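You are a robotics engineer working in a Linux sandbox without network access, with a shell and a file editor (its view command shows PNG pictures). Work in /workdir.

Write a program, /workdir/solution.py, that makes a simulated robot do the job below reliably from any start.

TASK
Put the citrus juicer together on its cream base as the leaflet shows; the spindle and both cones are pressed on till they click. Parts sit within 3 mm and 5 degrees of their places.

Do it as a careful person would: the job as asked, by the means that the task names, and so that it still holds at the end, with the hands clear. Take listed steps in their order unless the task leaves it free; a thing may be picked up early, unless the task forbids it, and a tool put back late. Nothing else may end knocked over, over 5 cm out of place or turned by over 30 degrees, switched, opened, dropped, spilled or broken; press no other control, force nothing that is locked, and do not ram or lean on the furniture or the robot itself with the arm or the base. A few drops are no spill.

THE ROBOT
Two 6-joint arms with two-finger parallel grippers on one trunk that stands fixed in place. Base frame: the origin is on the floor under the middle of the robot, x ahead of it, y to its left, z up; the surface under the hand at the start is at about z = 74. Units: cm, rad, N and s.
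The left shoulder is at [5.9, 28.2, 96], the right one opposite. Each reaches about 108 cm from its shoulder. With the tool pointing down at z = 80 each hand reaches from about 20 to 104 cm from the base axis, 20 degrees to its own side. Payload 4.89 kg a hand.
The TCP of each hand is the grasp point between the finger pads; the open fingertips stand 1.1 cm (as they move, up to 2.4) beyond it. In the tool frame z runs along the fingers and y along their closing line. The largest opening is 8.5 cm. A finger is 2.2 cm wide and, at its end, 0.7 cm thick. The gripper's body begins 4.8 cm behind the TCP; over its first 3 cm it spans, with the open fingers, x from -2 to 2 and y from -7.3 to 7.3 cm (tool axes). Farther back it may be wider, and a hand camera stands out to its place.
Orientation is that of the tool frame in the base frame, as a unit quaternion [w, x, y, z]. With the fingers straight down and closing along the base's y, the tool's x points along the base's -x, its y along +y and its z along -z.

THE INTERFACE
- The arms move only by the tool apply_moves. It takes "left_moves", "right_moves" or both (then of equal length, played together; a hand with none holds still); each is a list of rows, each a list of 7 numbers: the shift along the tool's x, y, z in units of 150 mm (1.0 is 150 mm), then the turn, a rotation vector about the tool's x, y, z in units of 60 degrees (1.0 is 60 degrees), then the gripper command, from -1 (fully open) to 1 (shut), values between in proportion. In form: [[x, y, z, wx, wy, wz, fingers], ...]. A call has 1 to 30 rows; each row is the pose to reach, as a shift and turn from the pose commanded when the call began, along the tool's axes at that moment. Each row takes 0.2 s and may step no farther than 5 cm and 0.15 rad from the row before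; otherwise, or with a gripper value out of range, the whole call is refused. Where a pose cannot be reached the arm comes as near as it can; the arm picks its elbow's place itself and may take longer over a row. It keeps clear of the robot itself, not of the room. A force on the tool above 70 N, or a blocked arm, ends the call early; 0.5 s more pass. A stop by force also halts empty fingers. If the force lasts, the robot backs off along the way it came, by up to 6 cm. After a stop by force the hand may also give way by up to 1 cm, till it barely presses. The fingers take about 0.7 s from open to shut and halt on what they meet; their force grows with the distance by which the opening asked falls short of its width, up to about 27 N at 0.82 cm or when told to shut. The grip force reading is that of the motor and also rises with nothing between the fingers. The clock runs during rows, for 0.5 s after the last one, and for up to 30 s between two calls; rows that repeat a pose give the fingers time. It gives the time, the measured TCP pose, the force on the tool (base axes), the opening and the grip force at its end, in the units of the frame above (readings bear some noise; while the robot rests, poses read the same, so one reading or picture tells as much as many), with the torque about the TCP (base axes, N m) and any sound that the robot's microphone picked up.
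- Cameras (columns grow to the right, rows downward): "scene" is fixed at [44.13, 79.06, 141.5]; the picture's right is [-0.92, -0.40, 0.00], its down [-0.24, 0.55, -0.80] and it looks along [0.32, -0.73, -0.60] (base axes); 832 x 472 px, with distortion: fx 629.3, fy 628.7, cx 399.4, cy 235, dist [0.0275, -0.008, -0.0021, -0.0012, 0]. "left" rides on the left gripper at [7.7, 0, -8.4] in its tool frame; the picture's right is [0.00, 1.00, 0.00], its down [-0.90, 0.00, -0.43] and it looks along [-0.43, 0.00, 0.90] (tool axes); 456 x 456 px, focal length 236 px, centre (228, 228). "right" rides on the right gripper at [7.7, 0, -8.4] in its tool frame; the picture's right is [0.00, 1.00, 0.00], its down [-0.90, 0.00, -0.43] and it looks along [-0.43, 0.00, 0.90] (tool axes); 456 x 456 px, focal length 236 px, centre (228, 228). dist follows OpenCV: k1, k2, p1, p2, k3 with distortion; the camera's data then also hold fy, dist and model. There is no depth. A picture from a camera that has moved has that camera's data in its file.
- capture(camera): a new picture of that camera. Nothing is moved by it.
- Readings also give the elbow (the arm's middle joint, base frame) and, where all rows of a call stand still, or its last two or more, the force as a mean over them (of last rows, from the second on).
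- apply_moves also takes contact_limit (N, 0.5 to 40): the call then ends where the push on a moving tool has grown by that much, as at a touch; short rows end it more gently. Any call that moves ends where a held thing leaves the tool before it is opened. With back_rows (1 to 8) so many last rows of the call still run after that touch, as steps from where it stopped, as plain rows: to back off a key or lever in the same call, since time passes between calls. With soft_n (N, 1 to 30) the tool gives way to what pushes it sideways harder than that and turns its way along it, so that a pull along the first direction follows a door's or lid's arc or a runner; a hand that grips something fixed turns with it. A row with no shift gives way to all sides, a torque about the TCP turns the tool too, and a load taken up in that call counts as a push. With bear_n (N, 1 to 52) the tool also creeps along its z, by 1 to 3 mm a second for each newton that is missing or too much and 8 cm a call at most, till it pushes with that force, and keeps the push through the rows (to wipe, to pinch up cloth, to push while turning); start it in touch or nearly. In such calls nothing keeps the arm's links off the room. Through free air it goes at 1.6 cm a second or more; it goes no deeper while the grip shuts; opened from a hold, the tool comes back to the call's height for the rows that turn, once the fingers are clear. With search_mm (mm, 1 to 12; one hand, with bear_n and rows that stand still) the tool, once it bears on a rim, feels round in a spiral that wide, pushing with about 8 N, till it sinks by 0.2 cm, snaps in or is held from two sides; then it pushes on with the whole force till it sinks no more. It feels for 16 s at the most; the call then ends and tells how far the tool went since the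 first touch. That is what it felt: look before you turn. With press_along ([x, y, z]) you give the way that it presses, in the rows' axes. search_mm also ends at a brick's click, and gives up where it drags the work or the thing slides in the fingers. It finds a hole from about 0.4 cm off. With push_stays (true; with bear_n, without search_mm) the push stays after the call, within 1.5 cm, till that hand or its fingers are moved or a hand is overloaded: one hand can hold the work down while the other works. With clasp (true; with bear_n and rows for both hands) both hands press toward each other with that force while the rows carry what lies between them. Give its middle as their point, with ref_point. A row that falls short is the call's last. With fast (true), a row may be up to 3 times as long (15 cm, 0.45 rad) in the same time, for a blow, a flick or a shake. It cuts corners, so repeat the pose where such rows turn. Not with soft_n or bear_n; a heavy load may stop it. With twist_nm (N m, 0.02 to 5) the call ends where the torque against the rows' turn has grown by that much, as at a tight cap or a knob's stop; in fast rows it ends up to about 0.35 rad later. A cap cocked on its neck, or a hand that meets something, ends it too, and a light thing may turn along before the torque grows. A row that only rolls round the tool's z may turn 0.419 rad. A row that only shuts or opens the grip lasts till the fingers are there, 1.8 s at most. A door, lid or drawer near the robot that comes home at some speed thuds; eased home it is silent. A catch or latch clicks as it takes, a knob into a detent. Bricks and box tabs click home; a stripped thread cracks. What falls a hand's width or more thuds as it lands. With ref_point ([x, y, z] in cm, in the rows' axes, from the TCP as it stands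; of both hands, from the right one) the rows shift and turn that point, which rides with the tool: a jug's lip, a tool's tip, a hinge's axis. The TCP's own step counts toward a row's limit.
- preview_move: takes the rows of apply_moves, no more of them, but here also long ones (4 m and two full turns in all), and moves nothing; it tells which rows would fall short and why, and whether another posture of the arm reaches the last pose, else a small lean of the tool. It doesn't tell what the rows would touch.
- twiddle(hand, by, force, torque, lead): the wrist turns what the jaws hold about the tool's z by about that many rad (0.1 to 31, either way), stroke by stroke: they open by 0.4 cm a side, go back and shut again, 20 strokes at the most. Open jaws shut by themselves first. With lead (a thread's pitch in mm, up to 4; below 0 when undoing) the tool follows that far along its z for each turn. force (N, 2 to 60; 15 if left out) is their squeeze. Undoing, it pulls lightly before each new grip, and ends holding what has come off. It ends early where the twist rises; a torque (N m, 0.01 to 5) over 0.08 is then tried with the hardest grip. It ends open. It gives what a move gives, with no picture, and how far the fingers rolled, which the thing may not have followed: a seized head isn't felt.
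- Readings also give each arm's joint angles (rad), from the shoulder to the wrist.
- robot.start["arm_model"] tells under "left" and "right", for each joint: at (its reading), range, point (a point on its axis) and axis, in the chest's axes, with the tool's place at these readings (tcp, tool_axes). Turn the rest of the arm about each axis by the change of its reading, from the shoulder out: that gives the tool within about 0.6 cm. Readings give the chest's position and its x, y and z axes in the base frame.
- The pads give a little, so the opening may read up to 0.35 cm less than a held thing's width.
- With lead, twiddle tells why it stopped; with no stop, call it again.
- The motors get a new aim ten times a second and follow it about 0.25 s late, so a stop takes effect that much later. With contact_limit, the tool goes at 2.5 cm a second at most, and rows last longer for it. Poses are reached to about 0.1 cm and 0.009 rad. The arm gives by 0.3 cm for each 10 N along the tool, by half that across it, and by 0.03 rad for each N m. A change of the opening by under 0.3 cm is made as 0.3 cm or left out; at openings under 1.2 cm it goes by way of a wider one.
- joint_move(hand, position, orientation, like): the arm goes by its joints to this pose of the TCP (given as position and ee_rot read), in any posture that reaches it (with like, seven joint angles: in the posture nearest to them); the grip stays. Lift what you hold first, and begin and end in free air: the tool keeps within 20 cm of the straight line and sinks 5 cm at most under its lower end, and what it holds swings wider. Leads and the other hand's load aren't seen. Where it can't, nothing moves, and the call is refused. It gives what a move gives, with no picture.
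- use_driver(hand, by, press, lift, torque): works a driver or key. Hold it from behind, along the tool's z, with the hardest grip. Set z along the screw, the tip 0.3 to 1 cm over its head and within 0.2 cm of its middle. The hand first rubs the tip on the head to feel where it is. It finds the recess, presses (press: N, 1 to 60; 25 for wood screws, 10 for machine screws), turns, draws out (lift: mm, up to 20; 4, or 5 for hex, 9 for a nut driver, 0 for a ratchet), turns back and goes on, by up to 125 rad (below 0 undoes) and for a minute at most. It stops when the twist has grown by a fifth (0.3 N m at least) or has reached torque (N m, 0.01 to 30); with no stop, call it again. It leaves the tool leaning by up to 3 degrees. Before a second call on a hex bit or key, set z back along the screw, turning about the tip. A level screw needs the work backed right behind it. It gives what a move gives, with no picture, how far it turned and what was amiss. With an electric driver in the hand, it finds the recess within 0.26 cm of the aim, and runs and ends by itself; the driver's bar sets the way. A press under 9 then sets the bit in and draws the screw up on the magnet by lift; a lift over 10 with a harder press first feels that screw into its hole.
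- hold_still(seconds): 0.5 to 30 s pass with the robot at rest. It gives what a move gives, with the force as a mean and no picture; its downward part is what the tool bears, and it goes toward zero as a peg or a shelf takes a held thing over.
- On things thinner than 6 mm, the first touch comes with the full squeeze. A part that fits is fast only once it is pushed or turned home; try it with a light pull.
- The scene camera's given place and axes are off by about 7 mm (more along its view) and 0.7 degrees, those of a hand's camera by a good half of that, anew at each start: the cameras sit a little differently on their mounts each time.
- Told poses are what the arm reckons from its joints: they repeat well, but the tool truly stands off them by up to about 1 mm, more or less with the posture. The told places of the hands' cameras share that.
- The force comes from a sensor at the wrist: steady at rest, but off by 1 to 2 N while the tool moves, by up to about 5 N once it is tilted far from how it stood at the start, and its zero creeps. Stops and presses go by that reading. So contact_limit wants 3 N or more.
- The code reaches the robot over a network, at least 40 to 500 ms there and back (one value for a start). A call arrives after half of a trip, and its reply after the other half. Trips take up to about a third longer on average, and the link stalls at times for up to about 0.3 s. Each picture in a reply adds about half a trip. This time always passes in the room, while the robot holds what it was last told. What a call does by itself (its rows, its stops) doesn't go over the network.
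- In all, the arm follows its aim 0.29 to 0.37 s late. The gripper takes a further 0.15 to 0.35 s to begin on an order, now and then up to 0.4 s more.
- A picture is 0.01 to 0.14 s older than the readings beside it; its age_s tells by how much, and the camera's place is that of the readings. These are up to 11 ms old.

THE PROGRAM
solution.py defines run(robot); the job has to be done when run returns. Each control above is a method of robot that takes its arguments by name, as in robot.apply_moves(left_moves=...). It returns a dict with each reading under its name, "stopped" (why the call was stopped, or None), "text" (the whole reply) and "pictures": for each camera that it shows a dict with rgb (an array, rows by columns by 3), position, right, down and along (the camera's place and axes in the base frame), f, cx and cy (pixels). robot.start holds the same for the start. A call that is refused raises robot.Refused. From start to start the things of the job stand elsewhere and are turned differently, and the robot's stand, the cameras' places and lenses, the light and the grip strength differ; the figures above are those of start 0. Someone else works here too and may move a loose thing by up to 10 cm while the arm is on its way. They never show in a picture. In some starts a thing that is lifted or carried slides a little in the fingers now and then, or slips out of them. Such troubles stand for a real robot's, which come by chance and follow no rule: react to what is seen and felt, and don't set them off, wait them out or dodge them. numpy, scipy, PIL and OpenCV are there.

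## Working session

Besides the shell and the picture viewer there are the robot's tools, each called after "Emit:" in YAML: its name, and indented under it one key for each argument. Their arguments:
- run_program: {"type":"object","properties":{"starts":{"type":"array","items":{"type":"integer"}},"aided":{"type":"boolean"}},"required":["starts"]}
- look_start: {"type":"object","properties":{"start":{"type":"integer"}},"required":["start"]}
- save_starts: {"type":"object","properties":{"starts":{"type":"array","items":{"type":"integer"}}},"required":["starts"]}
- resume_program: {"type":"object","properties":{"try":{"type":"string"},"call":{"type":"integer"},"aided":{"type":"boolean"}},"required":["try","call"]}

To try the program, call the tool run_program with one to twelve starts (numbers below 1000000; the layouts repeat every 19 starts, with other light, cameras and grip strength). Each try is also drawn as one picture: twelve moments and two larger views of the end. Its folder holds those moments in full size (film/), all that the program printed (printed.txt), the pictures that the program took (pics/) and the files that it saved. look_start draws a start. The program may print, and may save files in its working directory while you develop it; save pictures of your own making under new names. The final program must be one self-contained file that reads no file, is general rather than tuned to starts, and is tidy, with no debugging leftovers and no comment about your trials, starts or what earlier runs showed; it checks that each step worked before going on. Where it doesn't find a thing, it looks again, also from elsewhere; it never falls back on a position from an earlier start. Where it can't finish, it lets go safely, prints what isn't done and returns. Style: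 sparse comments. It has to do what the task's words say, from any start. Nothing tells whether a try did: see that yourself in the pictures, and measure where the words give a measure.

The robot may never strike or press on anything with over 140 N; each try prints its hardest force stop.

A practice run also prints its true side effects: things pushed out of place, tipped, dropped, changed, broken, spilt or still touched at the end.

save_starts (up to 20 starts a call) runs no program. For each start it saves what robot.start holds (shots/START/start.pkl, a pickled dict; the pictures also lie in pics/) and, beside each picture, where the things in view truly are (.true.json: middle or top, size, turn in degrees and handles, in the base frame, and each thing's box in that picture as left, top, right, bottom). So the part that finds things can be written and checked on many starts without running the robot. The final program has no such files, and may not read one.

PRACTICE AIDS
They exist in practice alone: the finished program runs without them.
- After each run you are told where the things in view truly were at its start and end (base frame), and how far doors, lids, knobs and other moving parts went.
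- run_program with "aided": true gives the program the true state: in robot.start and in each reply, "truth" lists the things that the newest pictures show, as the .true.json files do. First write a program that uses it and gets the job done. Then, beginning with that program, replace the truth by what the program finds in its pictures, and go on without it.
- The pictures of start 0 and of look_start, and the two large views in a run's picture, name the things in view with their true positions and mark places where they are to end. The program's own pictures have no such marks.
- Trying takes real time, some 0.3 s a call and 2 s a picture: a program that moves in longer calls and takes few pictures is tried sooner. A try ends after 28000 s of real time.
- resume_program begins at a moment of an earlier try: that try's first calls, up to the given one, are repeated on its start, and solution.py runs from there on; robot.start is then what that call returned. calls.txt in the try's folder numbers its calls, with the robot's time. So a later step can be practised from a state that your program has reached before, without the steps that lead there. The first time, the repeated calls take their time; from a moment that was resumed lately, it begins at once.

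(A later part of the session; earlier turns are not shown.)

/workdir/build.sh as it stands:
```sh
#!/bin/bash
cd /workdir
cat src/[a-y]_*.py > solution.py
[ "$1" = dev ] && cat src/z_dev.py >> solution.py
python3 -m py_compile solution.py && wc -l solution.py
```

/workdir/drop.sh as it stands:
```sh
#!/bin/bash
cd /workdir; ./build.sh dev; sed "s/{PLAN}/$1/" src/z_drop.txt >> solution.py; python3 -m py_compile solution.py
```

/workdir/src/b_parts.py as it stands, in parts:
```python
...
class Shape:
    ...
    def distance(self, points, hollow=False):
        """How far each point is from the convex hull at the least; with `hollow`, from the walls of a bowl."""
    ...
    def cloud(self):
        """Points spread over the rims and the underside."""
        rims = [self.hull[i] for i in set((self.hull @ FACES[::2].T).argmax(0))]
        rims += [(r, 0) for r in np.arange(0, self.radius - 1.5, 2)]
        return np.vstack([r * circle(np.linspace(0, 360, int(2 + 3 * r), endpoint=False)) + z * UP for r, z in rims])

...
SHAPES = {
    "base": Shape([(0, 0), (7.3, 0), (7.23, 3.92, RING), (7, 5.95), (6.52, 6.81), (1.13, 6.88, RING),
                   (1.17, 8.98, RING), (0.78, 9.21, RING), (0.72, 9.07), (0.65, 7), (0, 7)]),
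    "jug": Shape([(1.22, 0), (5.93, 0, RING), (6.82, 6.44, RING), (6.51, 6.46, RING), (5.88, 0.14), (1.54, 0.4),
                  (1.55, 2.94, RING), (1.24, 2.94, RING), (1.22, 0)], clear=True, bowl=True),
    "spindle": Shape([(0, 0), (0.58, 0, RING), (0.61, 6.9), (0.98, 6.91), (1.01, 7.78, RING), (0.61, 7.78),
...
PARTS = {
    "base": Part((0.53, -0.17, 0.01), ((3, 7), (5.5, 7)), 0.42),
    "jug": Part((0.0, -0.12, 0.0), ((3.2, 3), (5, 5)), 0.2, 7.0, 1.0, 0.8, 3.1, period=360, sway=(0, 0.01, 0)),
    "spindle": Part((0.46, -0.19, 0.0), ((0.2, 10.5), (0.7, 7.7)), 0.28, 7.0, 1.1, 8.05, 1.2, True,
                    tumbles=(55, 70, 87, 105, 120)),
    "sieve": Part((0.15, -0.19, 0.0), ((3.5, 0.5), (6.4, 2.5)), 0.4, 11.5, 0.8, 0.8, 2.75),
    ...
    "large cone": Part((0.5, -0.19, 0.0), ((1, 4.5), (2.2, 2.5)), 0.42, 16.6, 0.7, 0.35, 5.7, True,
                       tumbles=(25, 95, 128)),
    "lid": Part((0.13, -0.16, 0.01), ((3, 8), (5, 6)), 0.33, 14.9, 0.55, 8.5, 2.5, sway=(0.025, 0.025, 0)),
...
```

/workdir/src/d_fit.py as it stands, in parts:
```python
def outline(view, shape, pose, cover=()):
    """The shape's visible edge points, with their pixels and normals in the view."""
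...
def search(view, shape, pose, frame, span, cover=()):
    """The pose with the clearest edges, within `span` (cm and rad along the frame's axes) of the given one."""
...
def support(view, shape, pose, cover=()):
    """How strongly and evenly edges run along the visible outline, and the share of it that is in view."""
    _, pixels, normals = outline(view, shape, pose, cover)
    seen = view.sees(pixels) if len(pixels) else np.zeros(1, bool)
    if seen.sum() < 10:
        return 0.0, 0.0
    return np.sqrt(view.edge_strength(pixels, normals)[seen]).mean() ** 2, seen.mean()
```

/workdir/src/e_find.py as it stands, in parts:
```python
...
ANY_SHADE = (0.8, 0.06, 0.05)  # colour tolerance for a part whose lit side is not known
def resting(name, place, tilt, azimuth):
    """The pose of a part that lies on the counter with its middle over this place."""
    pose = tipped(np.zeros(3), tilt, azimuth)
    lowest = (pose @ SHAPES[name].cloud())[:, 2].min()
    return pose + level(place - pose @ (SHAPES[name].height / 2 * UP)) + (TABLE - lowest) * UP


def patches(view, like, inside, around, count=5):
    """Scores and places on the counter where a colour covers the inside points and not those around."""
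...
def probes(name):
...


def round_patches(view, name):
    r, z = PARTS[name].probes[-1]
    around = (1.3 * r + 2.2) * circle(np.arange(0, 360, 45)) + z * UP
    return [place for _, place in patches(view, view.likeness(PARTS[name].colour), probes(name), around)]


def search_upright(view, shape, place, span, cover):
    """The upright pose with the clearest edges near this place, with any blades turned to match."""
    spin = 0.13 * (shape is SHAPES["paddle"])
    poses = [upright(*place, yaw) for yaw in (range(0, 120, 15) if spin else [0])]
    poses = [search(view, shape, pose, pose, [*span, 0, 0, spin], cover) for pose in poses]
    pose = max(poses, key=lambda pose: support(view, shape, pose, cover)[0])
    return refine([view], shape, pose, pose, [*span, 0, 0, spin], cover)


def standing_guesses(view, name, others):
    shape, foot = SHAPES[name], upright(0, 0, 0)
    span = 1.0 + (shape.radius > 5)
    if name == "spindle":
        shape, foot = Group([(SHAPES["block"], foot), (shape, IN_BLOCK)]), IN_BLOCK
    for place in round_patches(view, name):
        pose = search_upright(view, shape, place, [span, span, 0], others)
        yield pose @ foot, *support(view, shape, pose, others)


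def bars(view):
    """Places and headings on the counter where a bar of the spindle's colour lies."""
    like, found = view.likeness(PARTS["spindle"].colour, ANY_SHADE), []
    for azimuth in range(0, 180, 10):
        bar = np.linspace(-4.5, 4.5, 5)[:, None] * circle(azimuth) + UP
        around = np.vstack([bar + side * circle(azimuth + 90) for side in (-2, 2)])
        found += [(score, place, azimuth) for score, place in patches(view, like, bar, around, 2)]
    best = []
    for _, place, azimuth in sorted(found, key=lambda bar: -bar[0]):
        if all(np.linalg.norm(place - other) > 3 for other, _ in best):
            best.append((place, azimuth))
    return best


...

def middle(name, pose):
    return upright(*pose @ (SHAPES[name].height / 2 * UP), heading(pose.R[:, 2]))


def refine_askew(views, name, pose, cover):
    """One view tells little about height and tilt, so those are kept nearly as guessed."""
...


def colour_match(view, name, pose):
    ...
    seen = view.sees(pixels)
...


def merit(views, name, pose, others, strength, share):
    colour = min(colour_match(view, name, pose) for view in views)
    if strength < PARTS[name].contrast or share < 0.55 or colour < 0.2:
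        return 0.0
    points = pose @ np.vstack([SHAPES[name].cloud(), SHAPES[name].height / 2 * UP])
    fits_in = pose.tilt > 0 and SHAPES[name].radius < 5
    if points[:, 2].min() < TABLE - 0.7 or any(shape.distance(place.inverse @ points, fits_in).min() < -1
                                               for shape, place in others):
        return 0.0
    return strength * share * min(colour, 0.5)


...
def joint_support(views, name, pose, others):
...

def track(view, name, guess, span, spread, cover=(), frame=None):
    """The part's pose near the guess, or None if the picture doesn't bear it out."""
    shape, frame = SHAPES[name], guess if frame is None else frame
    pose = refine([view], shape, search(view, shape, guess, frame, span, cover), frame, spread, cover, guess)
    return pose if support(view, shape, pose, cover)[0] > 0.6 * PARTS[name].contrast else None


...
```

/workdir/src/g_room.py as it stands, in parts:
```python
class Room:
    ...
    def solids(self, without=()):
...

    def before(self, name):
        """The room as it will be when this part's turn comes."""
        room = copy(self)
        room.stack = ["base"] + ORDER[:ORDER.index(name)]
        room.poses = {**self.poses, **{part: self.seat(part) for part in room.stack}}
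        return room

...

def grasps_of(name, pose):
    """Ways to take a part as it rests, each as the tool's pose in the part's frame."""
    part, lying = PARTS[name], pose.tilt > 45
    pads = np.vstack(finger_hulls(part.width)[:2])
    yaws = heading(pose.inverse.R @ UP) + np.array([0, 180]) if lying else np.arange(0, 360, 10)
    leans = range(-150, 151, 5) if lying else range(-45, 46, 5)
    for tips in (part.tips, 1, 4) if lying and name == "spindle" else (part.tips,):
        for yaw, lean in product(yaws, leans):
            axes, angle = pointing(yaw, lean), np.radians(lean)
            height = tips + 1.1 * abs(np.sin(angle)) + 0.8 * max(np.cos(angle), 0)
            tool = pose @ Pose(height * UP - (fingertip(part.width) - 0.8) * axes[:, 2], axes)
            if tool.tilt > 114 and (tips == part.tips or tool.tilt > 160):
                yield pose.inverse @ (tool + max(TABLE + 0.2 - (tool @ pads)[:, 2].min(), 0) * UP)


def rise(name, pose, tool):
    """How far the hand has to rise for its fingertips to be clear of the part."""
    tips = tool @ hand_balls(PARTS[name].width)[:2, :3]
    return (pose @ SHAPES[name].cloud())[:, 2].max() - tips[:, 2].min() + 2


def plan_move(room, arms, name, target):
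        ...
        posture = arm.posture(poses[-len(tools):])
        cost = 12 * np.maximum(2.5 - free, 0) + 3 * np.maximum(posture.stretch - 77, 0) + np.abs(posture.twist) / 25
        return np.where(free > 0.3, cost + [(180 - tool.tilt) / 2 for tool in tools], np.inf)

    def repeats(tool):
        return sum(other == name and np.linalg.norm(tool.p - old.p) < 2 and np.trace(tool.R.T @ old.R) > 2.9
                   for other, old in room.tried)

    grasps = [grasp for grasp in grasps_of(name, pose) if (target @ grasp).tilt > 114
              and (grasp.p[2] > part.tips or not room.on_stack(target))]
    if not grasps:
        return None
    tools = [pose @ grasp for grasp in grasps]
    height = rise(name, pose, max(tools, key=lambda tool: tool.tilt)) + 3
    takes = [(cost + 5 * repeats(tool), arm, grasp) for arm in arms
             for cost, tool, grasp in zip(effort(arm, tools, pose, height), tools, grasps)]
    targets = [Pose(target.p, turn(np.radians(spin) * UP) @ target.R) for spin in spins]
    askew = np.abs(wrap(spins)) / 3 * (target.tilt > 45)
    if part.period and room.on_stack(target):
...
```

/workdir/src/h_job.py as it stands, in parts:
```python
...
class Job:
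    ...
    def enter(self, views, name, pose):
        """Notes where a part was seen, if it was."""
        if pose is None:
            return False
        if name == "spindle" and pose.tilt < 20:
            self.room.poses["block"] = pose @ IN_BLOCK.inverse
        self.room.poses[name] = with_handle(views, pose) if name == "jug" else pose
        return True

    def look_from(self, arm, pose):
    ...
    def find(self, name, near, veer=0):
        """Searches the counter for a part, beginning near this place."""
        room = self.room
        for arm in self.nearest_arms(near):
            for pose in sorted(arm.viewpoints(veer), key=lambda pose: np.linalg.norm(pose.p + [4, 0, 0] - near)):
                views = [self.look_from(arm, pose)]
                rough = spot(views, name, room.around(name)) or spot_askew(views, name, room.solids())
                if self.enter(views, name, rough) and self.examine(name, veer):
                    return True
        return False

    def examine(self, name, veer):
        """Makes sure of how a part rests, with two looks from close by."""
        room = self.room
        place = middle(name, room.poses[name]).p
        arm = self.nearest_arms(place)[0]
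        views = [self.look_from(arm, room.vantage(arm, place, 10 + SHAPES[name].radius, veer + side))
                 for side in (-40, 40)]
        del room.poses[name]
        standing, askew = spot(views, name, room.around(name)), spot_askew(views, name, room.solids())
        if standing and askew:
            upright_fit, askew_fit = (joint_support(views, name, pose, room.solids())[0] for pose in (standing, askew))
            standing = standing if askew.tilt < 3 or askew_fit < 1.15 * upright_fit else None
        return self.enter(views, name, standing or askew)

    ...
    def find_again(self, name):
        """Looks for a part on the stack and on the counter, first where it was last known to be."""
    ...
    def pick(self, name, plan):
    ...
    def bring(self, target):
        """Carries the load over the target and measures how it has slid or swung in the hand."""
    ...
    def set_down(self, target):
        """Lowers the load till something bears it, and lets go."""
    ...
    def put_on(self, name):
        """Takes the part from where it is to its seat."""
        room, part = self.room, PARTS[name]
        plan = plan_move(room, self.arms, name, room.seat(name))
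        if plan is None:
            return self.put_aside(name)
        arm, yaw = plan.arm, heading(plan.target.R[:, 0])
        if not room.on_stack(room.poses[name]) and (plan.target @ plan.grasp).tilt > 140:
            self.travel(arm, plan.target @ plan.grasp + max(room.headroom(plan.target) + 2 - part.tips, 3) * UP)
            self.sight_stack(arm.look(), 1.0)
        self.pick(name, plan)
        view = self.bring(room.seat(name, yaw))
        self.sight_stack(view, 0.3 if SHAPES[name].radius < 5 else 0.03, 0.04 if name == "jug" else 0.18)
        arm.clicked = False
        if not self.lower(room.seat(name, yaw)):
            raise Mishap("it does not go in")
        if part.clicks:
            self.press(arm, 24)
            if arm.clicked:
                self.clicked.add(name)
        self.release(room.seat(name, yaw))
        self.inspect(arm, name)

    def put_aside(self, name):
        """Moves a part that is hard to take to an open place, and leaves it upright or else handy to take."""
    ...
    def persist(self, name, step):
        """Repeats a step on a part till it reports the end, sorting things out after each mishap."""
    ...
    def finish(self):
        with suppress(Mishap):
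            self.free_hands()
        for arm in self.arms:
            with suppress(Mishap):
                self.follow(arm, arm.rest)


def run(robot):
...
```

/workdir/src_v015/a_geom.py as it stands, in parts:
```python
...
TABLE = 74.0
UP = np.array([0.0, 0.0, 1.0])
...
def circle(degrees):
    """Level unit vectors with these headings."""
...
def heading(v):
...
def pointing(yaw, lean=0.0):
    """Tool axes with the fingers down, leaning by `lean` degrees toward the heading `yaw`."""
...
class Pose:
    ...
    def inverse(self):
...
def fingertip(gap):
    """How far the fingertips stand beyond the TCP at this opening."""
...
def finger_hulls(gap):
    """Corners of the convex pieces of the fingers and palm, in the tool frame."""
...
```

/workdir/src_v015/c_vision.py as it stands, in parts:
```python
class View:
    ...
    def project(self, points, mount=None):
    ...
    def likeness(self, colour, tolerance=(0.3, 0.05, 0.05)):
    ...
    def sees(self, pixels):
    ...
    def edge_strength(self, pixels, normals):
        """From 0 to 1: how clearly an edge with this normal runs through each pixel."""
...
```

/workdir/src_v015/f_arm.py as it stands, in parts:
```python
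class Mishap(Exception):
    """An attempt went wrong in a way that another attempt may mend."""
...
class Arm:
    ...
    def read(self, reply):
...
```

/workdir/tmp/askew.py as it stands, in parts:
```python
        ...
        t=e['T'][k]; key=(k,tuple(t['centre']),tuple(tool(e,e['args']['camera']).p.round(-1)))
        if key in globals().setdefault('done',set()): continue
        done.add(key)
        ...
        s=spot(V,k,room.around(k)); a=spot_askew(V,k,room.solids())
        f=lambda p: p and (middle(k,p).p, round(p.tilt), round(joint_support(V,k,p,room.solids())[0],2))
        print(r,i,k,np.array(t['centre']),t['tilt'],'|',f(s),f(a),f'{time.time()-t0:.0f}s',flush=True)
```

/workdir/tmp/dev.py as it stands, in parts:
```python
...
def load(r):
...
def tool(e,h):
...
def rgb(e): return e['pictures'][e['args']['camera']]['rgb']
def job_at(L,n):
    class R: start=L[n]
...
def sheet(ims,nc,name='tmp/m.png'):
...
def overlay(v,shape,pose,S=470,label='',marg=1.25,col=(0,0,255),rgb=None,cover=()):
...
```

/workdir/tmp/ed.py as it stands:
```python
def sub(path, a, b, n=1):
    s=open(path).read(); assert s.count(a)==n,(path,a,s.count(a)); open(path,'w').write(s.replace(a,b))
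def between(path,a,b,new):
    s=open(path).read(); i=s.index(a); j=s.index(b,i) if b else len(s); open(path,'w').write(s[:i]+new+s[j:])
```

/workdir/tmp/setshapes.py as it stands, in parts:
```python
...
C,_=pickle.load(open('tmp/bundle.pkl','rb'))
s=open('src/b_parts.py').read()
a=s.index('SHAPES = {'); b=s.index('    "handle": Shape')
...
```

View /workdir/tmp/m.png

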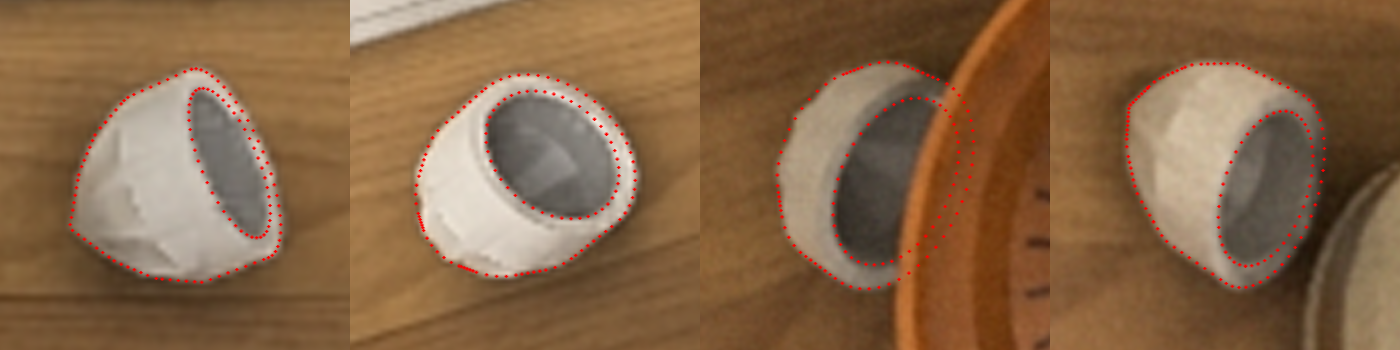

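```bash
cd /workdir && python3 - <<'EOF'
exec(open('tmp/ed.py').read())
p='src/d_fit.py'
s=open(p).read()
s+='''

def evidence(views, shape, pose, cover=()):
    """How much of the outline runs along edges, less how much does not."""
    total = 0.0
    for view in views:
        _, pixels, normals = outline(view, shape, pose, cover)
        if len(pixels):
            total += ((np.sqrt(view.edge_strength(pixels, normals)) - 0.45) * view.sees(pixels)).sum()
    return total
'''
open(p,'w').write(s)
p='src/e_find.py'
between(p,'def round_patches(','def search_upright(','''def round_patches(view, name, like):
    r, z = PARTS[name].probes[-1]
    around = (1.3 * r + 2.2) * circle(np.arange(0, 360, 45)) + z * UP
    return [place for _, place in patches(view, like, probes(name), around)]


''')
sub(p,'    for place in round_patches(view, name):\n','    for place in round_patches(view, name, view.likeness(PARTS[name].colour)):\n')
between(p,'def bars(','def middle(','''def bar_patches(view, like):
    """Places on the counter where a colour forms a bar, each with its two headings."""
    found, best = [], []
    for azimuth in range(0, 180, 10):
        bar = np.linspace(-4.5, 4.5, 7)[:, None] * circle(azimuth) + UP
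        around = np.vstack([bar + side * circle(azimuth + 90) for side in (-2, 2)])
        found += [(score, place, azimuth) for score, place in patches(view, like, bar, around)]
    for _, place, azimuth in sorted(found, key=lambda bar: -bar[0]):
        if all(np.linalg.norm(place - other) > 3 for other, _ in best):
            best.append((place, (azimuth, azimuth + 180)))
    return best


def askew_guesses(view, name, others):
    """Poses of a part that has toppled, or that leans on something."""
    shape, like = SHAPES[name], view.likeness(PARTS[name].colour, ANY_SHADE)
    if name == "spindle":
        starts = bar_patches(view, like)
    else:
        starts = [(place, range(0, 360, 30)) for place in round_patches(view, name, like)]
    for place, azimuths in starts[:5]:
        poses = [resting(name, place, tilt, azimuth) for tilt, azimuth in product(PARTS[name].tumbles, azimuths)]
        poses = [search(view, shape, pose, middle(name, pose), [2, 2, 0, 0, 0, 0.26], others) for pose in poses]
        for pose in sorted(poses, key=lambda pose: -evidence([view], shape, pose, others))[:4]:
            yield refine_askew([view], name, pose, others)


''')
between(p,'def merit(','def track(','''def plausible(name, pose, others):
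    """Whether a part can rest like this, above the counter and outside the other solids."""
    points = pose @ np.vstack([SHAPES[name].cloud(), SHAPES[name].height / 2 * UP])
    fits_in = pose.tilt > 0 and SHAPES[name].radius < 5
    return TABLE - 0.7 < points[:, 2].min() < TABLE + 4 and all(
        shape.distance(place.inverse @ points, fits_in).min() > -1 for shape, place in others)


def spot(views, name, others):
    """The likeliest pose of a part that stands on the counter, or None."""
    best, found = 0, None
    for view in views:
        for pose, strength, share in standing_guesses(view, name, others):
            colour = colour_match(view, name, pose)
            score = strength * share * min(colour, 0.5)
            if strength > PARTS[name].contrast and share > 0.55 and colour > 0.2 and score > best:
                if plausible(name, pose, others):
                    best, found = score, pose
    return found


def shows(views, name, pose, others):
    """Whether each of the views bears this pose out."""
    strength, share = np.min([support(view, SHAPES[name], pose, others) for view in views], 0)
    colour = min(colour_match(view, name, pose) for view in views)
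    return strength > PARTS[name].contrast and share > 0.55 and colour > 0.2 and plausible(name, pose, others)


def spot_askew(views, name, others):
    """The likeliest pose of a part that lies or leans somewhere in all of these views, or None."""
    poses = [refine_askew(views, name, pose, others) for view in views for pose in askew_guesses(view, name, others)]
    return max((pose for pose in poses if shows(views, name, pose, others)),
               key=lambda pose: evidence(views, SHAPES[name], pose, others), default=None)


''')
sub(p,'SHAPES[name].cloud())[:, 2].min()\n    return pose + level','SHAPES[name].cloud())[:, 2].min()\n    return pose + level')
p='src/h_job.py'
between(p,'        if standing and askew:','        return self.enter(views, name, standing or askew)','''        if standing and askew and askew.tilt > 3:
            level_fit, askew_fit = (evidence(views, SHAPES[name], pose, room.solids()) for pose in (standing, askew))
            standing = standing if askew_fit < 1.2 * level_fit else None
''')
sub('tmp/askew.py',"round(joint_support(V,k,p,room.solids())[0],2))","int(evidence(V,SHAPES[k],p,room.solids())))")
sub('tmp/askew.py',"        if key in globals","        u=view(e).project(np.array(t['centre']))\n        if u.min()<25 or u.max()>431 or t['tilt']==0: continue\n        if key in globals")
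sub('src/b_parts.py','tumbles=(25, 95, 128)','tumbles=(25, 95, 125)')
EOF
timeout 550 python3 tmp/askew.py 016_start38 016_start39 016_start40 016_start41 012_start0 013_start1
```

```text
016_start38 112 spindle [78.  31.  74.9] 87 | None (array([78.15, 31.18, 74.88]), 86, 29) 3s
016_start38 115 spindle [78.  31.  74.9] 87 | None (array([78.15, 31.17, 74.94]), 87, 16) 4s
016_start38 126 spindle [78.  31.  74.9] 87 | None (array([78.12, 30.81, 75.93]), 105, 19) 4s
016_start38 129 spindle [78.  31.  74.9] 87 | None (array([78.2 , 31.19, 74.88]), 86, 26) 3s
016_start38 140 spindle [78.  31.  74.9] 87 | None (array([78.11, 31.12, 74.86]), 87, 24) 4s
016_start38 143 spindle [78.  31.  74.9] 87 | None (array([78.1 , 31.07, 74.87]), 88, 27) 3s
016_start38 207 spindle [78.  31.  74.9] 87 | None (array([78.02, 31.25, 74.87]), 87, 25) 3s
016_start38 285 spindle [78.  31.  74.9] 87 | None (array([77.47, 30.8 , 75.97]), 103, 13) 3s
016_start39 94 spindle [63.7 45.5 74.9] 87 | None (array([63.74, 45.63, 74.91]), 87, 18) 3s
016_start39 119 spindle [63.7 45.5 74.9] 87 | None (array([63.75, 45.65, 74.86]), 87, 24) 3s
016_start39 122 spindle [63.7 45.5 74.9] 87 | None (array([63.65, 45.57, 74.87]), 86, 30) 3s
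016_start39 144 spindle [63.7 45.5 74.9] 87 | None (array([63.55, 45.63, 75.93]), 105, 24) 3s
016_start40 101 spindle [68.3  9.9 74.9] 87 | None (array([67.97,  9.87, 75.9 ]), 105, 29) 3s
016_start40 103 spindle [68.3  9.9 74.9] 87 | None (array([68.39,  9.76, 74.86]), 88, 22) 3s
016_start40 120 spindle [68.3  9.9 74.9] 87 | None (array([68.38,  9.89, 74.92]), 86, 23) 3s
016_start40 132 spindle [68.3  9.9 74.9] 87 | None (array([68.26,  9.91, 74.87]), 87, 20) 3s
016_start41 116 spindle [73.  41.7 77.1] 119 | None (array([72.74, 41.69, 77.13]), 120, 25) 3s
016_start41 153 spindle [73.  41.5 77.1] 118 | None (array([72.69, 41.22, 77.57]), 55, 17) 3s
016_start41 156 spindle [73.  41.5 77.1] 118 | None (array([72.7 , 41.66, 77.13]), 120, 19) 3s
016_start41 162 spindle [73.  41.5 77.1] 118 | None None 3s
016_start41 167 spindle [73.  41.5 77.1] 118 | None None 3s
016_start41 170 spindle [73.  41.5 77.1] 118 | None None 3s
016_start41 186 spindle [73.  41.5 77.1] 118 | None (array([ 83.15, -13.59,  76.4 ]), 68, 20) 2s
016_start41 189 spindle [73.  41.5 77.1] 118 | None (array([72.72, 41.46, 77.16]), 119, 22) 2s
016_start41 230 spindle [73.  41.3 77.1] 119 | None (array([72.75, 41.36, 77.15]), 119, 22) 2s
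016_start41 267 spindle [72.9 41.2 77. ] 118 | None (array([72.73, 40.91, 77.59]), 55, 16) 3s
016_start41 270 spindle [72.9 41.2 77. ] 118 | None (array([72.72, 41.38, 77.14]), 120, 20) 2s
016_start41 276 spindle [72.9 41.2 77. ] 118 | None None 2s
016_start41 281 spindle [72.9 41.2 77. ] 118 | None None 2s
016_start41 284 spindle [72.9 41.2 77. ] 118 | None None 2s
016_start41 300 spindle [72.9 41.2 77. ] 118 | None (array([72.74, 41.18, 77.17]), 117, 20) 2s
016_start41 303 spindle [72.9 41.2 77. ] 118 | None (array([72.71, 41.18, 77.14]), 119, 29) 2s
016_start41 344 spindle [71.6 36.1 74.9] 87 | None (array([71.39, 36.13, 74.88]), 88, 27) 2s
016_start41 350 spindle [71.6 36.1 74.9] 87 | None (array([71.07, 35.73, 75.95]), 104, 12) 2s
016_start41 370 spindle [71.6 36.1 74.9] 87 | None (array([71.16, 36.07, 74.87]), 87, 16) 3s
016_start41 588 large cone [100.1  27.5  76.3] 125 | (array([101.11,  26.71,  76.83]), 0, 27) (array([99.97, 27.62, 76.23]), 125, 55) 4s
016_start41 590 large cone [100.1  27.5  76.3] 125 | (array([100.91,  27.31,  76.83]), 0, 28) (array([100.06,  27.68,  76.21]), 125, 58) 4s
012_start0 208 spindle [78.6 41.6 76.6] 67 | None None 2s
012_start0 211 spindle [78.6 41.6 76.6] 67 | None (array([78.53, 41.72, 76.41]), 67, 34) 3s
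012_start0 216 spindle [78.6 41.6 76.6] 67 | None None 2s
013_start1 225 large cone [83.4 21.4 76.3] 125 | None (array([83.34, 21.35, 76.29]), 127, 31) 4s
013_start1 227 large cone [83.4 21.4 76.3] 125 | (array([83.22, 20.34, 76.83]), 0, 18) (array([83.37, 21.42, 76.32]), 126, 52) 4s
```

```bash
cd /workdir && ./drop.sh "{'spindle':((0.3,1.2),8),'large cone':((0.6,1.2),30),'small cone':((0.6,1.2),40,2)}"
```

```text
1359 solution.py
```

Emit:
run_program:
  starts: [38,39,40,41]
  aided: true

```text
start 38: the program ran to its end; ended at 669 s after 385 calls; force stops 0; side effects: cj small on the floor; picture: runs/017_start38/film.png
truly, at the start (base frame, cm): juicer base middle [76.0, 5.0, 78.6], turned -90.0 degrees; juice jug middle [87.1, 27.2, 77.2], turned -86.0 degrees; fine sieve middle [67.4, 24.4, 75.2], turned -112.0 degrees; pulp basket middle [78.0, -12.5, 75.7], turned -69.0 degrees; pulp paddle middle [66.9, -31.0, 75.6], turned 151.0 degrees; dome lid middle [88.5, -30.8, 79.0], turned -174.0 degrees; drive spindle middle [72.1, 40.1, 80.0], turned -83.0 degrees; small cone middle [50.1, -17.5, 75.8], turned 115.0 degrees; large cone middle [89.9, 3.3, 76.8], turned 24.0 degrees; spindle block middle [72.1, 40.1, 75.7], turned -83.0 degrees
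truly, at the end (base frame, cm): juicer base middle [76.0, 5.0, 78.6], turned -90.0 degrees; juice jug middle [76.1, 2.8, 84.2], turned -87.0 degrees; fine sieve middle [76.0, 5.0, 86.7], turned -132.0 degrees; pulp basket middle [76.1, 5.0, 88.0], turned -110.0 degrees; pulp paddle middle [75.1, 5.6, 88.7], turned 150.0 degrees; dome lid middle [88.5, -30.8, 79.0], turned -174.0 degrees; drive spindle middle [76.0, 5.0, 86.5], turned -26.0 degrees; small cone middle [19.7, -27.4, 1.8], turned 143.0 degrees; large cone middle [60.0, -6.0, 76.8], turned 37.0 degrees; spindle block middle [72.1, 40.1, 75.7], turned -83.0 degrees
spindle: dev drop
small cone: dev drop
Stopped: the small cone is not to be found. Not put on: small cone, large cone, lid.

start 39: the program ran to its end; ended at 781 s after 325 calls; force stops 0; side effects: none; picture: runs/017_start39/film.png
truly, at the start (base frame, cm): juicer base middle [76.2, 11.5, 78.6], turned -89.0 degrees; juice jug middle [91.3, 42.2, 77.2], turned 82.0 degrees; fine sieve middle [73.9, 30.1, 75.2], turned -90.0 degrees; pulp basket middle [59.5, -6.1, 75.7], turned -99.0 degrees; pulp paddle middle [72.6, -34.6, 75.6], turned 16.0 degrees; dome lid middle [91.2, -11.5, 79.0], turned 27.0 degrees; drive spindle middle [59.4, 36.8, 80.0], turned -58.0 degrees; small cone middle [85.7, 25.7, 75.8], turned -22.0 degrees; large cone middle [93.2, 8.6, 76.8], turned -85.0 degrees; spindle block middle [59.4, 36.8, 75.7], turned -58.0 degrees
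truly, at the end (base frame, cm): juicer base middle [76.2, 11.5, 78.6], turned -89.0 degrees; juice jug middle [76.0, 9.2, 84.2], turned -92.0 degrees; fine sieve middle [73.9, 30.0, 75.2], turned -90.0 degrees; pulp basket middle [59.5, -6.1, 75.7], turned -99.0 degrees; pulp paddle middle [72.6, -34.6, 75.6], turned 16.0 degrees; dome lid middle [91.2, -11.5, 79.0], turned 27.0 degrees; drive spindle middle [67.2, 30.5, 74.9], turned 166.0 degrees; small cone middle [85.7, 25.7, 75.8], turned -22.0 degrees; large cone middle [93.2, 8.6, 76.8], turned -85.0 degrees; spindle block middle [59.4, 36.7, 75.7], turned -58.0 degrees
spindle: dev drop
spindle: it cannot be taken from where it is
spindle: it cannot be taken from where it is
spindle: it cannot be taken from where it is
spindle: it cannot be taken from where it is
spindle: it cannot be taken from where it is
spindle: it cannot be taken from where it is
spindle: it cannot be taken from where it is
spindle: it cannot be taken from where it is
spindle: there is no clear way
spindle: it cannot be taken from where it is
spindle: it cannot be taken from where it is
spindle: there is no clear way
spindle: it cannot be taken from where it is
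Stopped: the spindle would not go on. Not put on: spindle, sieve, basket, paddle, small cone, large cone, lid.

start 40: the program ran to its end; ended at 830 s after 448 calls; force stops 0; side effects: none; picture: runs/017_start40/film.png
truly, at the start (base frame, cm): juicer base middle [71.1, -4.4, 78.6], turned -161.0 degrees; juice jug middle [88.2, 37.8, 77.2], turned 74.0 degrees; fine sieve middle [77.1, 17.3, 75.2], turned -95.0 degrees; pulp basket middle [54.7, -27.1, 75.7], turned 166.0 degrees; pulp paddle middle [75.0, -28.4, 75.6], turned -144.0 degrees; dome lid middle [91.0, -16.9, 79.0], turned -11.0 degrees; drive spindle middle [62.6, 19.9, 80.0], turned -93.0 degrees; small cone middle [93.0, 18.9, 75.8], turned 0.0 degrees; large cone middle [91.3, -0.5, 76.8], turned -149.0 degrees; spindle block middle [62.6, 19.9, 75.7], turned -93.0 degrees
truly, at the end (base frame, cm): juicer base middle [71.1, -4.4, 78.6], turned -161.0 degrees; juice jug middle [70.9, -6.6, 84.2], turned -91.0 degrees; fine sieve middle [71.0, -4.4, 86.7], turned -116.0 degrees; pulp basket middle [71.1, -4.3, 88.0], turned -174.0 degrees; pulp paddle middle [71.0, -5.5, 88.7], turned -90.0 degrees; dome lid middle [71.1, -4.3, 93.9], turned -1.0 degrees; large cone middle [71.1, -4.4, 93.4], turned -133.0 degrees
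spindle: dev drop
small cone: dev drop
small cone: dev drop
large cone: dev drop

start 41: the program ran to its end; ended at 1195 s after 515 calls; force stops 0; side effects: none; picture: runs/017_start41/film.png
truly, at the start (base frame, cm): juicer base middle [81.0, 10.0, 78.6], turned -90.0 degrees; juice jug middle [94.5, 39.1, 77.2], turned 4.0 degrees; fine sieve middle [73.1, 27.3, 75.2], turned 90.0 degrees; pulp basket middle [77.8, -10.0, 75.7], turned 158.0 degrees; pulp paddle middle [71.5, -29.6, 75.6], turned 24.0 degrees; dome lid middle [98.2, -16.0, 79.0], turned -64.0 degrees; drive spindle middle [78.2, 40.9, 80.0], turned -99.0 degrees; small cone middle [100.6, 4.0, 75.8], turned 56.0 degrees; large cone middle [95.2, 24.2, 76.8], turned 170.0 degrees; spindle block middle [78.2, 40.9, 75.7], turned -99.0 degrees
truly, at the end (base frame, cm): juicer base middle [81.0, 10.0, 78.6], turned -90.0 degrees; juice jug middle [81.0, 7.7, 84.2], turned -90.0 degrees; fine sieve middle [73.1, 27.3, 75.2], turned 90.0 degrees; pulp basket middle [77.8, -10.0, 75.7], turned 158.0 degrees; pulp paddle middle [71.5, -29.6, 75.6], turned 24.0 degrees; dome lid middle [98.2, -16.0, 79.0], turned -64.0 degrees; drive spindle middle [79.1, 35.1, 79.5], turned -57.0 degrees; small cone middle [63.6, 2.0, 75.8], turned 82.0 degrees; large cone middle [95.2, 24.2, 76.8], turned 170.0 degrees
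spindle: dev drop
spindle: there is no clear way
spindle: there is no clear way
spindle: there is no clear way
spindle: there is no clear way
spindle: there is no clear way
spindle: there is no clear way
spindle: there is no clear way
spindle: there is no clear way
spindle: there is no clear way
spindle: there is no clear way
spindle: there is no clear way
spindle: there is no clear way
spindle: there is no clear way
Stopped: the spindle would not go on. Not put on: spindle, sieve, basket, paddle, small cone, large cone, lid.
```

```bash
cd /workdir && cat > tmp/tr2.py <<'EOF'
# tr2.py RUN from to : captures and grips only, with believed and true pose
exec(open('/workdir/tmp/dev.py').read())
L=load(sys.argv[1]); a,b=map(int,sys.argv[2:4]); last=None
for i in range(a,min(b,len(L)-1)):
    e=L[i]; k=e['part']
    if not k or not (e['call']=='capture' or e['stack'][1]=='grip' or e.get('stopped')): continue
    h=e['args'].get('camera') or max(('left','right'),key=lambda h:np.linalg.norm(tool(e,h).p-tool(L[i-1],h).p)+abs(e[h+'_finger_gap']-L[i-1][h+'_finger_gap']))
    st='/'.join(x for x in e['stack'][::-1] if x not in('persist','install','send','move','go','follow','<lambda>','look','look_from','<listcomp>','find_again'))
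    if 'find_stack' in st or 'press' in st: continue
    T=tool(e,h); t=e['T'][k]; P=L[i+1]['poses'].get(k); P=P and Pose(*P)
    print(i,h[0],k[:5],st,T.p.round(1),f"{heading(-T.R[:,0]):.0f}/{180-T.tilt:.0f} g{e[h+'_finger_gap']:.1f} T",np.array(t['centre']),t['tilt'],*(['B',middle(k,P).p.round(1),round(P.tilt),round(heading(P.R[:,2]))] if P else []),'STOP' if e.get('stopped') else '')
EOF
python3 tmp/tr2.py 017_start39 84 125; python3 tmp/tr2.py 017_start41 95 150;  python3 tmp/tr2.py 017_start38 100 160
```

```text
84 l spind put_on/bring/grip [59.2 36.8 93.5] 10/8 g2.2 T [59.8 32.4 78.1] 120 B [59.3 36.8 80. ] 0 -177 
85 l spind put_on/bring/grip [59.2 36.8 93.5] 10/8 g0.0 T [67.2 30.5 74.9] 87 B [59.5 37.4 88.5] 8 -108 
86 l spind free_hands/grip [59.2 36.7 93.5] 10/8 g1.5 T [67.2 30.5 74.9] 87 B [59.5 37.4 88.5] 8 -108 
96 l spind find [ 65.9  36.  112. ] -0/8 g8.5 T [67.2 30.5 74.9] 87 B [67.1 30.4 76. ] 103 -104 
99 l spind find/examine [67.1 30.4 87.1] -51/0 g8.5 T [67.2 30.5 74.9] 87 B [67.1 30.4 76. ] 103 -104 
101 l spind find/examine [67.  30.4 87. ] 29/0 g8.5 T [67.2 30.5 74.9] 87 
109 l spind find [ 62.4  29.  112. ] 35/8 g8.5 T [67.2 30.5 74.9] 87 
112 l spind find [ 80.6  23.  108. ] 35/15 g8.5 T [67.2 30.5 74.9] 87 B [67.2 30.5 74.9] 87 -106 
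115 l spind find/examine [67.1 30.5 85.9] -16/0 g8.5 T [67.2 30.5 74.9] 87 B [67.2 30.5 74.9] 87 -106 
117 l spind find/examine [67.2 30.4 85.9] 65/0 g8.5 T [67.2 30.5 74.9] 87 
95 l spind put_on/pick/grip [78.1 40.8 85.1] 10/1 g1.2 T [78.2 40.8 80.1] 0 B [78.1 40.9 80.1] 0 3 
100 l spind put_on/bring/grip [ 78.6  35.2 100.4] 10/5 g2.2 T [79.2 35.1 79.8] 1 B [78.1 40.9 80.1] 0 3 
101 l spind put_on/bring/grip [ 78.6  35.2 100.4] 10/5 g0.0 T [79.1 35.1 79.5] 0 B [79.1 35.1 95.4] 5 179 
102 l spind free_hands/grip [ 78.6  35.2 100.4] 10/5 g1.5 T [79.1 35.1 79.5] 0 B [79.1 35.1 95.4] 5 179 
112 l spind find [ 84.  30. 108.] -0/15 g8.5 T [79.1 35.1 79.5] 0 
115 l spind find [ 65.9  36.  112.1] -0/8 g8.5 T [79.1 35.1 79.5] 0 
118 l spind find [ 84.  10. 108.] -20/15 g8.5 T [79.1 35.1 79.5] 0 
128 r spind find [ 80.5 -16.9 107.9] 55/15 g8.5 T [79.1 35.1 79.5] 0 
130 r spind find [ 80.6 -37.1 108. ] 35/15 g8.5 T [79.1 35.1 79.5] 0 
133 r spind find [ 56.6 -12.9 111.9] 35/1 g8.5 T [79.1 35.1 79.5] 0 
147 r spind find [ 80.5  -3.  108. ] -15/15 g8.5 T [79.1 35.1 79.5] 0 
149 r spind find [ 80.4 -23.  108.2] -35/15 g8.5 T [79.1 35.1 79.5] 0 
100 l spind put_on/bring/grip [72.2 40.1 93.4] 10/3 g0.0 T [67.2 36.8 76.8] 116 B [72.5 40.2 88.4] 3 -156 
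101 l spind free_hands/grip [72.2 40.1 93.4] 10/3 g1.5 T [67.2 36.8 76.8] 116 B [72.5 40.2 88.4] 3 -156 
111 l spind find [ 66.2  36.  112. ] -0/8 g8.5 T [67.2 36.8 76.8] 116 B [67.  37.  77.2] 118 -144 
114 l spind find/examine [66.9 37.  88.2] -45/0 g8.5 T [67.2 36.8 76.8] 116 B [67.  37.  77.2] 118 -144 
116 l spind find/examine [66.9 37.  88.2] 36/0 g8.5 T [67.2 36.8 76.8] 116 B [67.2 36.9 77. ] 116 -147 
117 l spind put_on/put_aside/pick/grip [66.9 37.  88.2] 36/0 g3.0 T [67.2 36.8 76.8] 116 B [67.2 36.9 77. ] 116 -147 
120 l spind put_on/put_aside/pick/sight [67.1 36.7 86.6] 32/16 g3.0 T [67.2 36.8 76.8] 116 B [67.2 36.8 77. ] 115 -147 
122 l spind put_on/put_aside/pick/sight [67.1 36.8 83.7] 33/15 g3.0 T [67.2 36.8 76.8] 116 B [67.2 36.8 77. ] 115 -147 
125 l spind put_on/put_aside/pick/sight [67.1 36.9 78.7] 32/15 g3.0 T [67.2 36.8 76.8] 116 B [67.2 36.8 76.9] 115 -147 
126 l spind put_on/put_aside/pick/grip [67.1 36.9 78.7] 32/15 g1.1 T [67.2 36.9 76.8] 116 B [67.2 36.8 76.9] 115 -147 
130 l spind put_on/put_aside/bring/bring [59.1 39.4 79. ] -3/13 g1.1 T [58.4 39.5 77.3] 88 B [58.3 39.6 77.5] 87 177 
132 l spind put_on/put_aside/set_down/lower [59.4 39.3 76.7] -2/14 g1.1 T [58.6 39.4 75. ] 88 B [58.5 39.5 74.9] 87 177 STOP
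133 l spind put_on/put_aside/set_down/release/grip [59.3 39.3 76.7] -2/14 g2.6 T [58.6 40.  74.9] 87 B [58.5 39.5 74.9] 87 177 
143 l spind put_on/put_aside/find [ 62.5  29.1 112. ] 35/8 g8.5 T [58.6 40.  74.9] 87 B [58.3 39.9 76. ] 103 172 
146 l spind put_on/put_aside/find/examine [58.3 40.1 87. ] -7/0 g8.5 T [58.6 40.  74.9] 87 B [58.3 39.9 76. ] 103 172 
148 l spind put_on/put_aside/find/examine [58.3 39.8 87. ] 73/0 g8.5 T [58.6 40.  74.9] 87 B [58.5 40.  75. ] 86 175 
149 l spind put_on/pick/grip [58.3 39.8 87. ] 73/0 g3.0 T [58.6 40.  74.9] 87 B [58.5 40.  75. ] 86 175 
152 l spind put_on/pick/sight [54.1 40.4 83. ] -5/21 g3.0 T [58.6 40.  74.9] 87 B [58.5 40.  75.1] 86 175 
154 l spind put_on/pick/sight [53.9 40.4 80. ] -5/21 g3.0 T [58.6 40.  74.9] 87 B [58.5 40.  75.1] 86 175 
157 l spind put_on/pick/sight [54.  40.4 77. ] -4/21 g3.0 T [58.6 40.  74.9] 87 B [58.5 40.  75.1] 86 176 
158 l spind put_on/pick/grip [54.  40.4 77. ] -5/21 g1.2 T [58.6 40.1 74.9] 87 B [58.5 40.  75.1] 86 176 
```

```bash
cd /workdir && python3 - <<'EOF'
exec(open('tmp/ed.py').read())
p='src/g_room.py'
between(p,'def grasps_of(','def rise(','''def grasps_of(name, pose, target):
    """Ways to take a part as it rests and to leave it at the target, each as the tool's pose in the part's frame."""
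    part, lying = PARTS[name], pose.tilt > 45
    pads = np.vstack(finger_hulls(part.width)[:2])
    heights = (part.tips, 4, 2, 0, 9) if name == "spindle" and target.tilt > 45 else (part.tips,)
    yaws = heading(pose.inverse.R @ UP) + np.array([0, 180]) if lying else np.arange(0, 360, 10)
    for tips, yaw, lean in product(heights, yaws, range(-150, 151, 5) if lying else range(-45, 46, 5)):
        axes, angle = pointing(yaw, lean), np.radians(lean)
        height = tips + 1.1 * abs(np.sin(angle)) + 0.8 * max(np.cos(angle), 0)
        tool = pose @ Pose(height * UP - (fingertip(part.width) - 0.8) * axes[:, 2], axes)
        grasp = pose.inverse @ (tool + max(TABLE + 0.2 - (tool @ pads)[:, 2].min(), 0) * UP)
        if tool.tilt > 114 and (target @ grasp).tilt > 114:
            yield grasp


''')
between(p,'    grasps = [grasp for grasp in grasps_of','    if not grasps','''    grasps = list(grasps_of(name, pose, target))
''')
sub(p,'''    def before(self, name):''','''    def neighbour(self, name):
        """The loose part that is most in the way of this one, or None."""
        points = self.poses[name] @ SHAPES[name].cloud()
        gaps = {other: SHAPES[other].distance(self.poses[other].inverse @ points).min()
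                for other in ORDER if other not in (name, "spindle", *self.stack)}
        return min((other for other in gaps if gaps[other] < 12), key=gaps.get, default=None)

    def before(self, name):''')
p='src/h_job.py'
sub(p,'''        if plan is None:
            return self.put_aside(name)
''','''        if plan is None:
            return self.put_aside(name) or self.make_room(name)
''')
sub(p,'''        if plan is None:
            raise Mishap("it cannot be taken from where it is")
        self.pick(name, plan)
        self.bring(plan.target)
        self.set_down(plan.target)
        if plan.target.tilt > 5:
            self.find_again(name)
''','''        if plan is None:
            return False
        self.pick(name, plan)
        self.bring(plan.target)
        self.set_down(plan.target)
        if plan.target.tilt > 5:
            self.find_again(name)
        return True

    def make_room(self, name):
        neighbour = self.room.neighbour(name)
        if neighbour is None:
            raise Mishap("it cannot be taken from where it is")
        self.persist(neighbour, self.put_aside)
''')
sub(p,'''        self.put_aside(name)
        return False
''','''        return not self.put_aside(name)
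''')
sub(p,'''                views = [self.look_from(arm, pose)]
                rough = spot(views, name, room.around(name)) or spot_askew(views, name, room.solids())
                if self.enter(views, name, rough) and self.examine(name, veer):
                    return True
''','''                with suppress(Mishap):
                    views = [self.look_from(arm, pose)]
                    rough = spot(views, name, room.around(name)) or spot_askew(views, name, room.solids())
                    if self.enter(views, name, rough) and self.examine(name, veer):
                        return True
                room.poses.pop(name, None)
''')
sub(p,'if name == "spindle" and pose.tilt < 20:','if name == "spindle" and pose.tilt < 20 and pose.p[2] > TABLE + 0.4:')
p='src/e_find.py'
between(p,'def bar_patches(','def middle(','''def bar_patches(view, like):
    """Places on the counter where a colour forms a bar, each with its heading."""
    found, best = [], []
    for azimuth in range(0, 180, 10):
        bar = np.linspace(-4.5, 4.5, 7)[:, None] * circle(azimuth) + UP
        around = np.vstack([bar + side * circle(azimuth + 90) for side in (-2, 2)])
        found += [(score, place, azimuth) for score, place in patches(view, like, bar, around)]
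    for _, place, azimuth in sorted(found, key=lambda bar: -bar[0]):
        if all(np.linalg.norm(place - other) > 3 for other, _ in best):
            best.append((place, azimuth))
    return best[:5]


def askew_guesses(view, name, others):
    """Poses of a part that has toppled, leans on something or has left its holder."""
    shape, tilts, like = SHAPES[name], PARTS[name].tumbles, view.likeness(PARTS[name].colour, ANY_SHADE)
    if name == "spindle":
        starts = [(place, tilts, (azimuth, azimuth + 180)) for place, azimuth in bar_patches(view, like)]
        starts += [(place, [0], [0]) for place in round_patches(view, name, like)]
    else:
        starts = [(place, tilts, range(0, 360, 30)) for place in round_patches(view, name, like)]
    for place, tilts, azimuths in starts:
        poses = [resting(name, place, tilt, azimuth) for tilt, azimuth in product(tilts, azimuths)]
        poses = [search(view, shape, pose, middle(name, pose), [2, 2, 0, 0, 0, 0.26], others) for pose in poses]
        for pose in sorted(poses, key=lambda pose: -evidence([view], shape, pose, others))[:4]:
            yield refine_askew([view], name, pose, others)


''')
EOF
cat > tmp/exam.py <<'EOF'
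# exam.py RUN.. : replays the close looks
exec(open('/workdir/tmp/dev.py').read())
ims=[]
for r in sys.argv[1:]:
  L=load(r); C=[i for i,e in enumerate(L) if e['call']=='capture' and 'examine' in e['stack']]; done=set()
  for a,b in zip(C,C[1:]):
    if b-a>4: continue
    e=L[b]; k=e['part']; t=e['T'][k]
    if k not in e['poses'] or np.linalg.norm(middle(k,Pose(*e['poses'][k])).p-t['centre'])>4 and not os.environ.get('ALL'): continue
    key=(k,*t['centre'],round(heading(view(e).tool.R[:,0])/20))
    if key in done: continue
    done.add(key)
    room=job_at(L,b).room; room.poses.pop(k); V=[view(L[a]),view(e)]
    s=spot(V,k,room.around(k)); q=spot_askew(V,k,room.solids())
    f=lambda p: p and (middle(k,p).p, round(p.tilt), int(evidence(V,SHAPES[k],p,room.solids())),[float(round(support(v,SHAPES[k],p,room.solids())[0],2)) for v in V])
    print(r,b,k,np.array(t['centre']),t['tilt'],'|',f(s),f(q),flush=True)
    p=q or s or Pose(*e['poses'][k])
    if t['tilt']>5: ims+=[overlay(v,SHAPES[k],p,S=380,rgb=rgb(x),label=str(b)) for v,x in zip(V,(L[a],e))]
sheet(ims[:12],4)
EOF
timeout 550 python3 tmp/exam.py 017_start38 017_start39 017_start40
```

```text
017_start38 116 spindle [67.2 36.8 76.8] 116 | None (array([67.21, 36.85, 77.02]), 116, 70, [0.46, 0.65])
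017_start38 148 spindle [58.6 40.  74.9] 87 | None (array([58.53, 40.01, 75.04]), 86, 60, [0.49, 0.42])
017_start39 101 spindle [67.2 30.5 74.9] 87 | None (array([67.19, 30.43, 74.95]), 87, 37, [0.45, 0.38])
017_start39 117 spindle [67.2 30.5 74.9] 87 | None (array([67.19, 30.37, 74.99]), 89, 40, [0.45, 0.41])
017_start39 157 spindle [67.2 30.5 74.9] 87 | None (array([67.22, 30.4 , 74.82]), 87, 34, [0.36, 0.41])
017_start40 104 spindle [62.5 19.8 80. ] 0 | (array([62.53, 19.95, 80.05]), 0, 48, [0.4, 0.5]) (array([62.49, 19.9 , 80.14]), 1, 54, [0.43, 0.52])
017_start40 246 small cone [97.6  5.  75.8] 132 | None (array([97.4 ,  5.1 , 75.75]), 132, 79, [0.54, 0.57])
017_start40 286 small cone [76.7 27.  75.8] 0 | (array([76.66, 27.02, 75.88]), 0, 78, [0.6, 0.53]) (array([76.73, 27.15, 75.88]), 6, 81, [0.65, 0.5])
017_start40 325 small cone [96.4 25.6 75.8] 0 | (array([96.31, 25.6 , 75.88]), 0, 67, [0.52, 0.46]) (array([96.25, 25.63, 75.98]), 1, 67, [0.52, 0.47])
017_start40 391 large cone [ 77.3 -17.7  76.8] 0 | (array([ 77.19, -17.65,  76.83]), 0, 68, [0.83, 0.84]) (array([ 77.17, -17.41,  76.85]), 8, 65, [0.8, 0.79])
```

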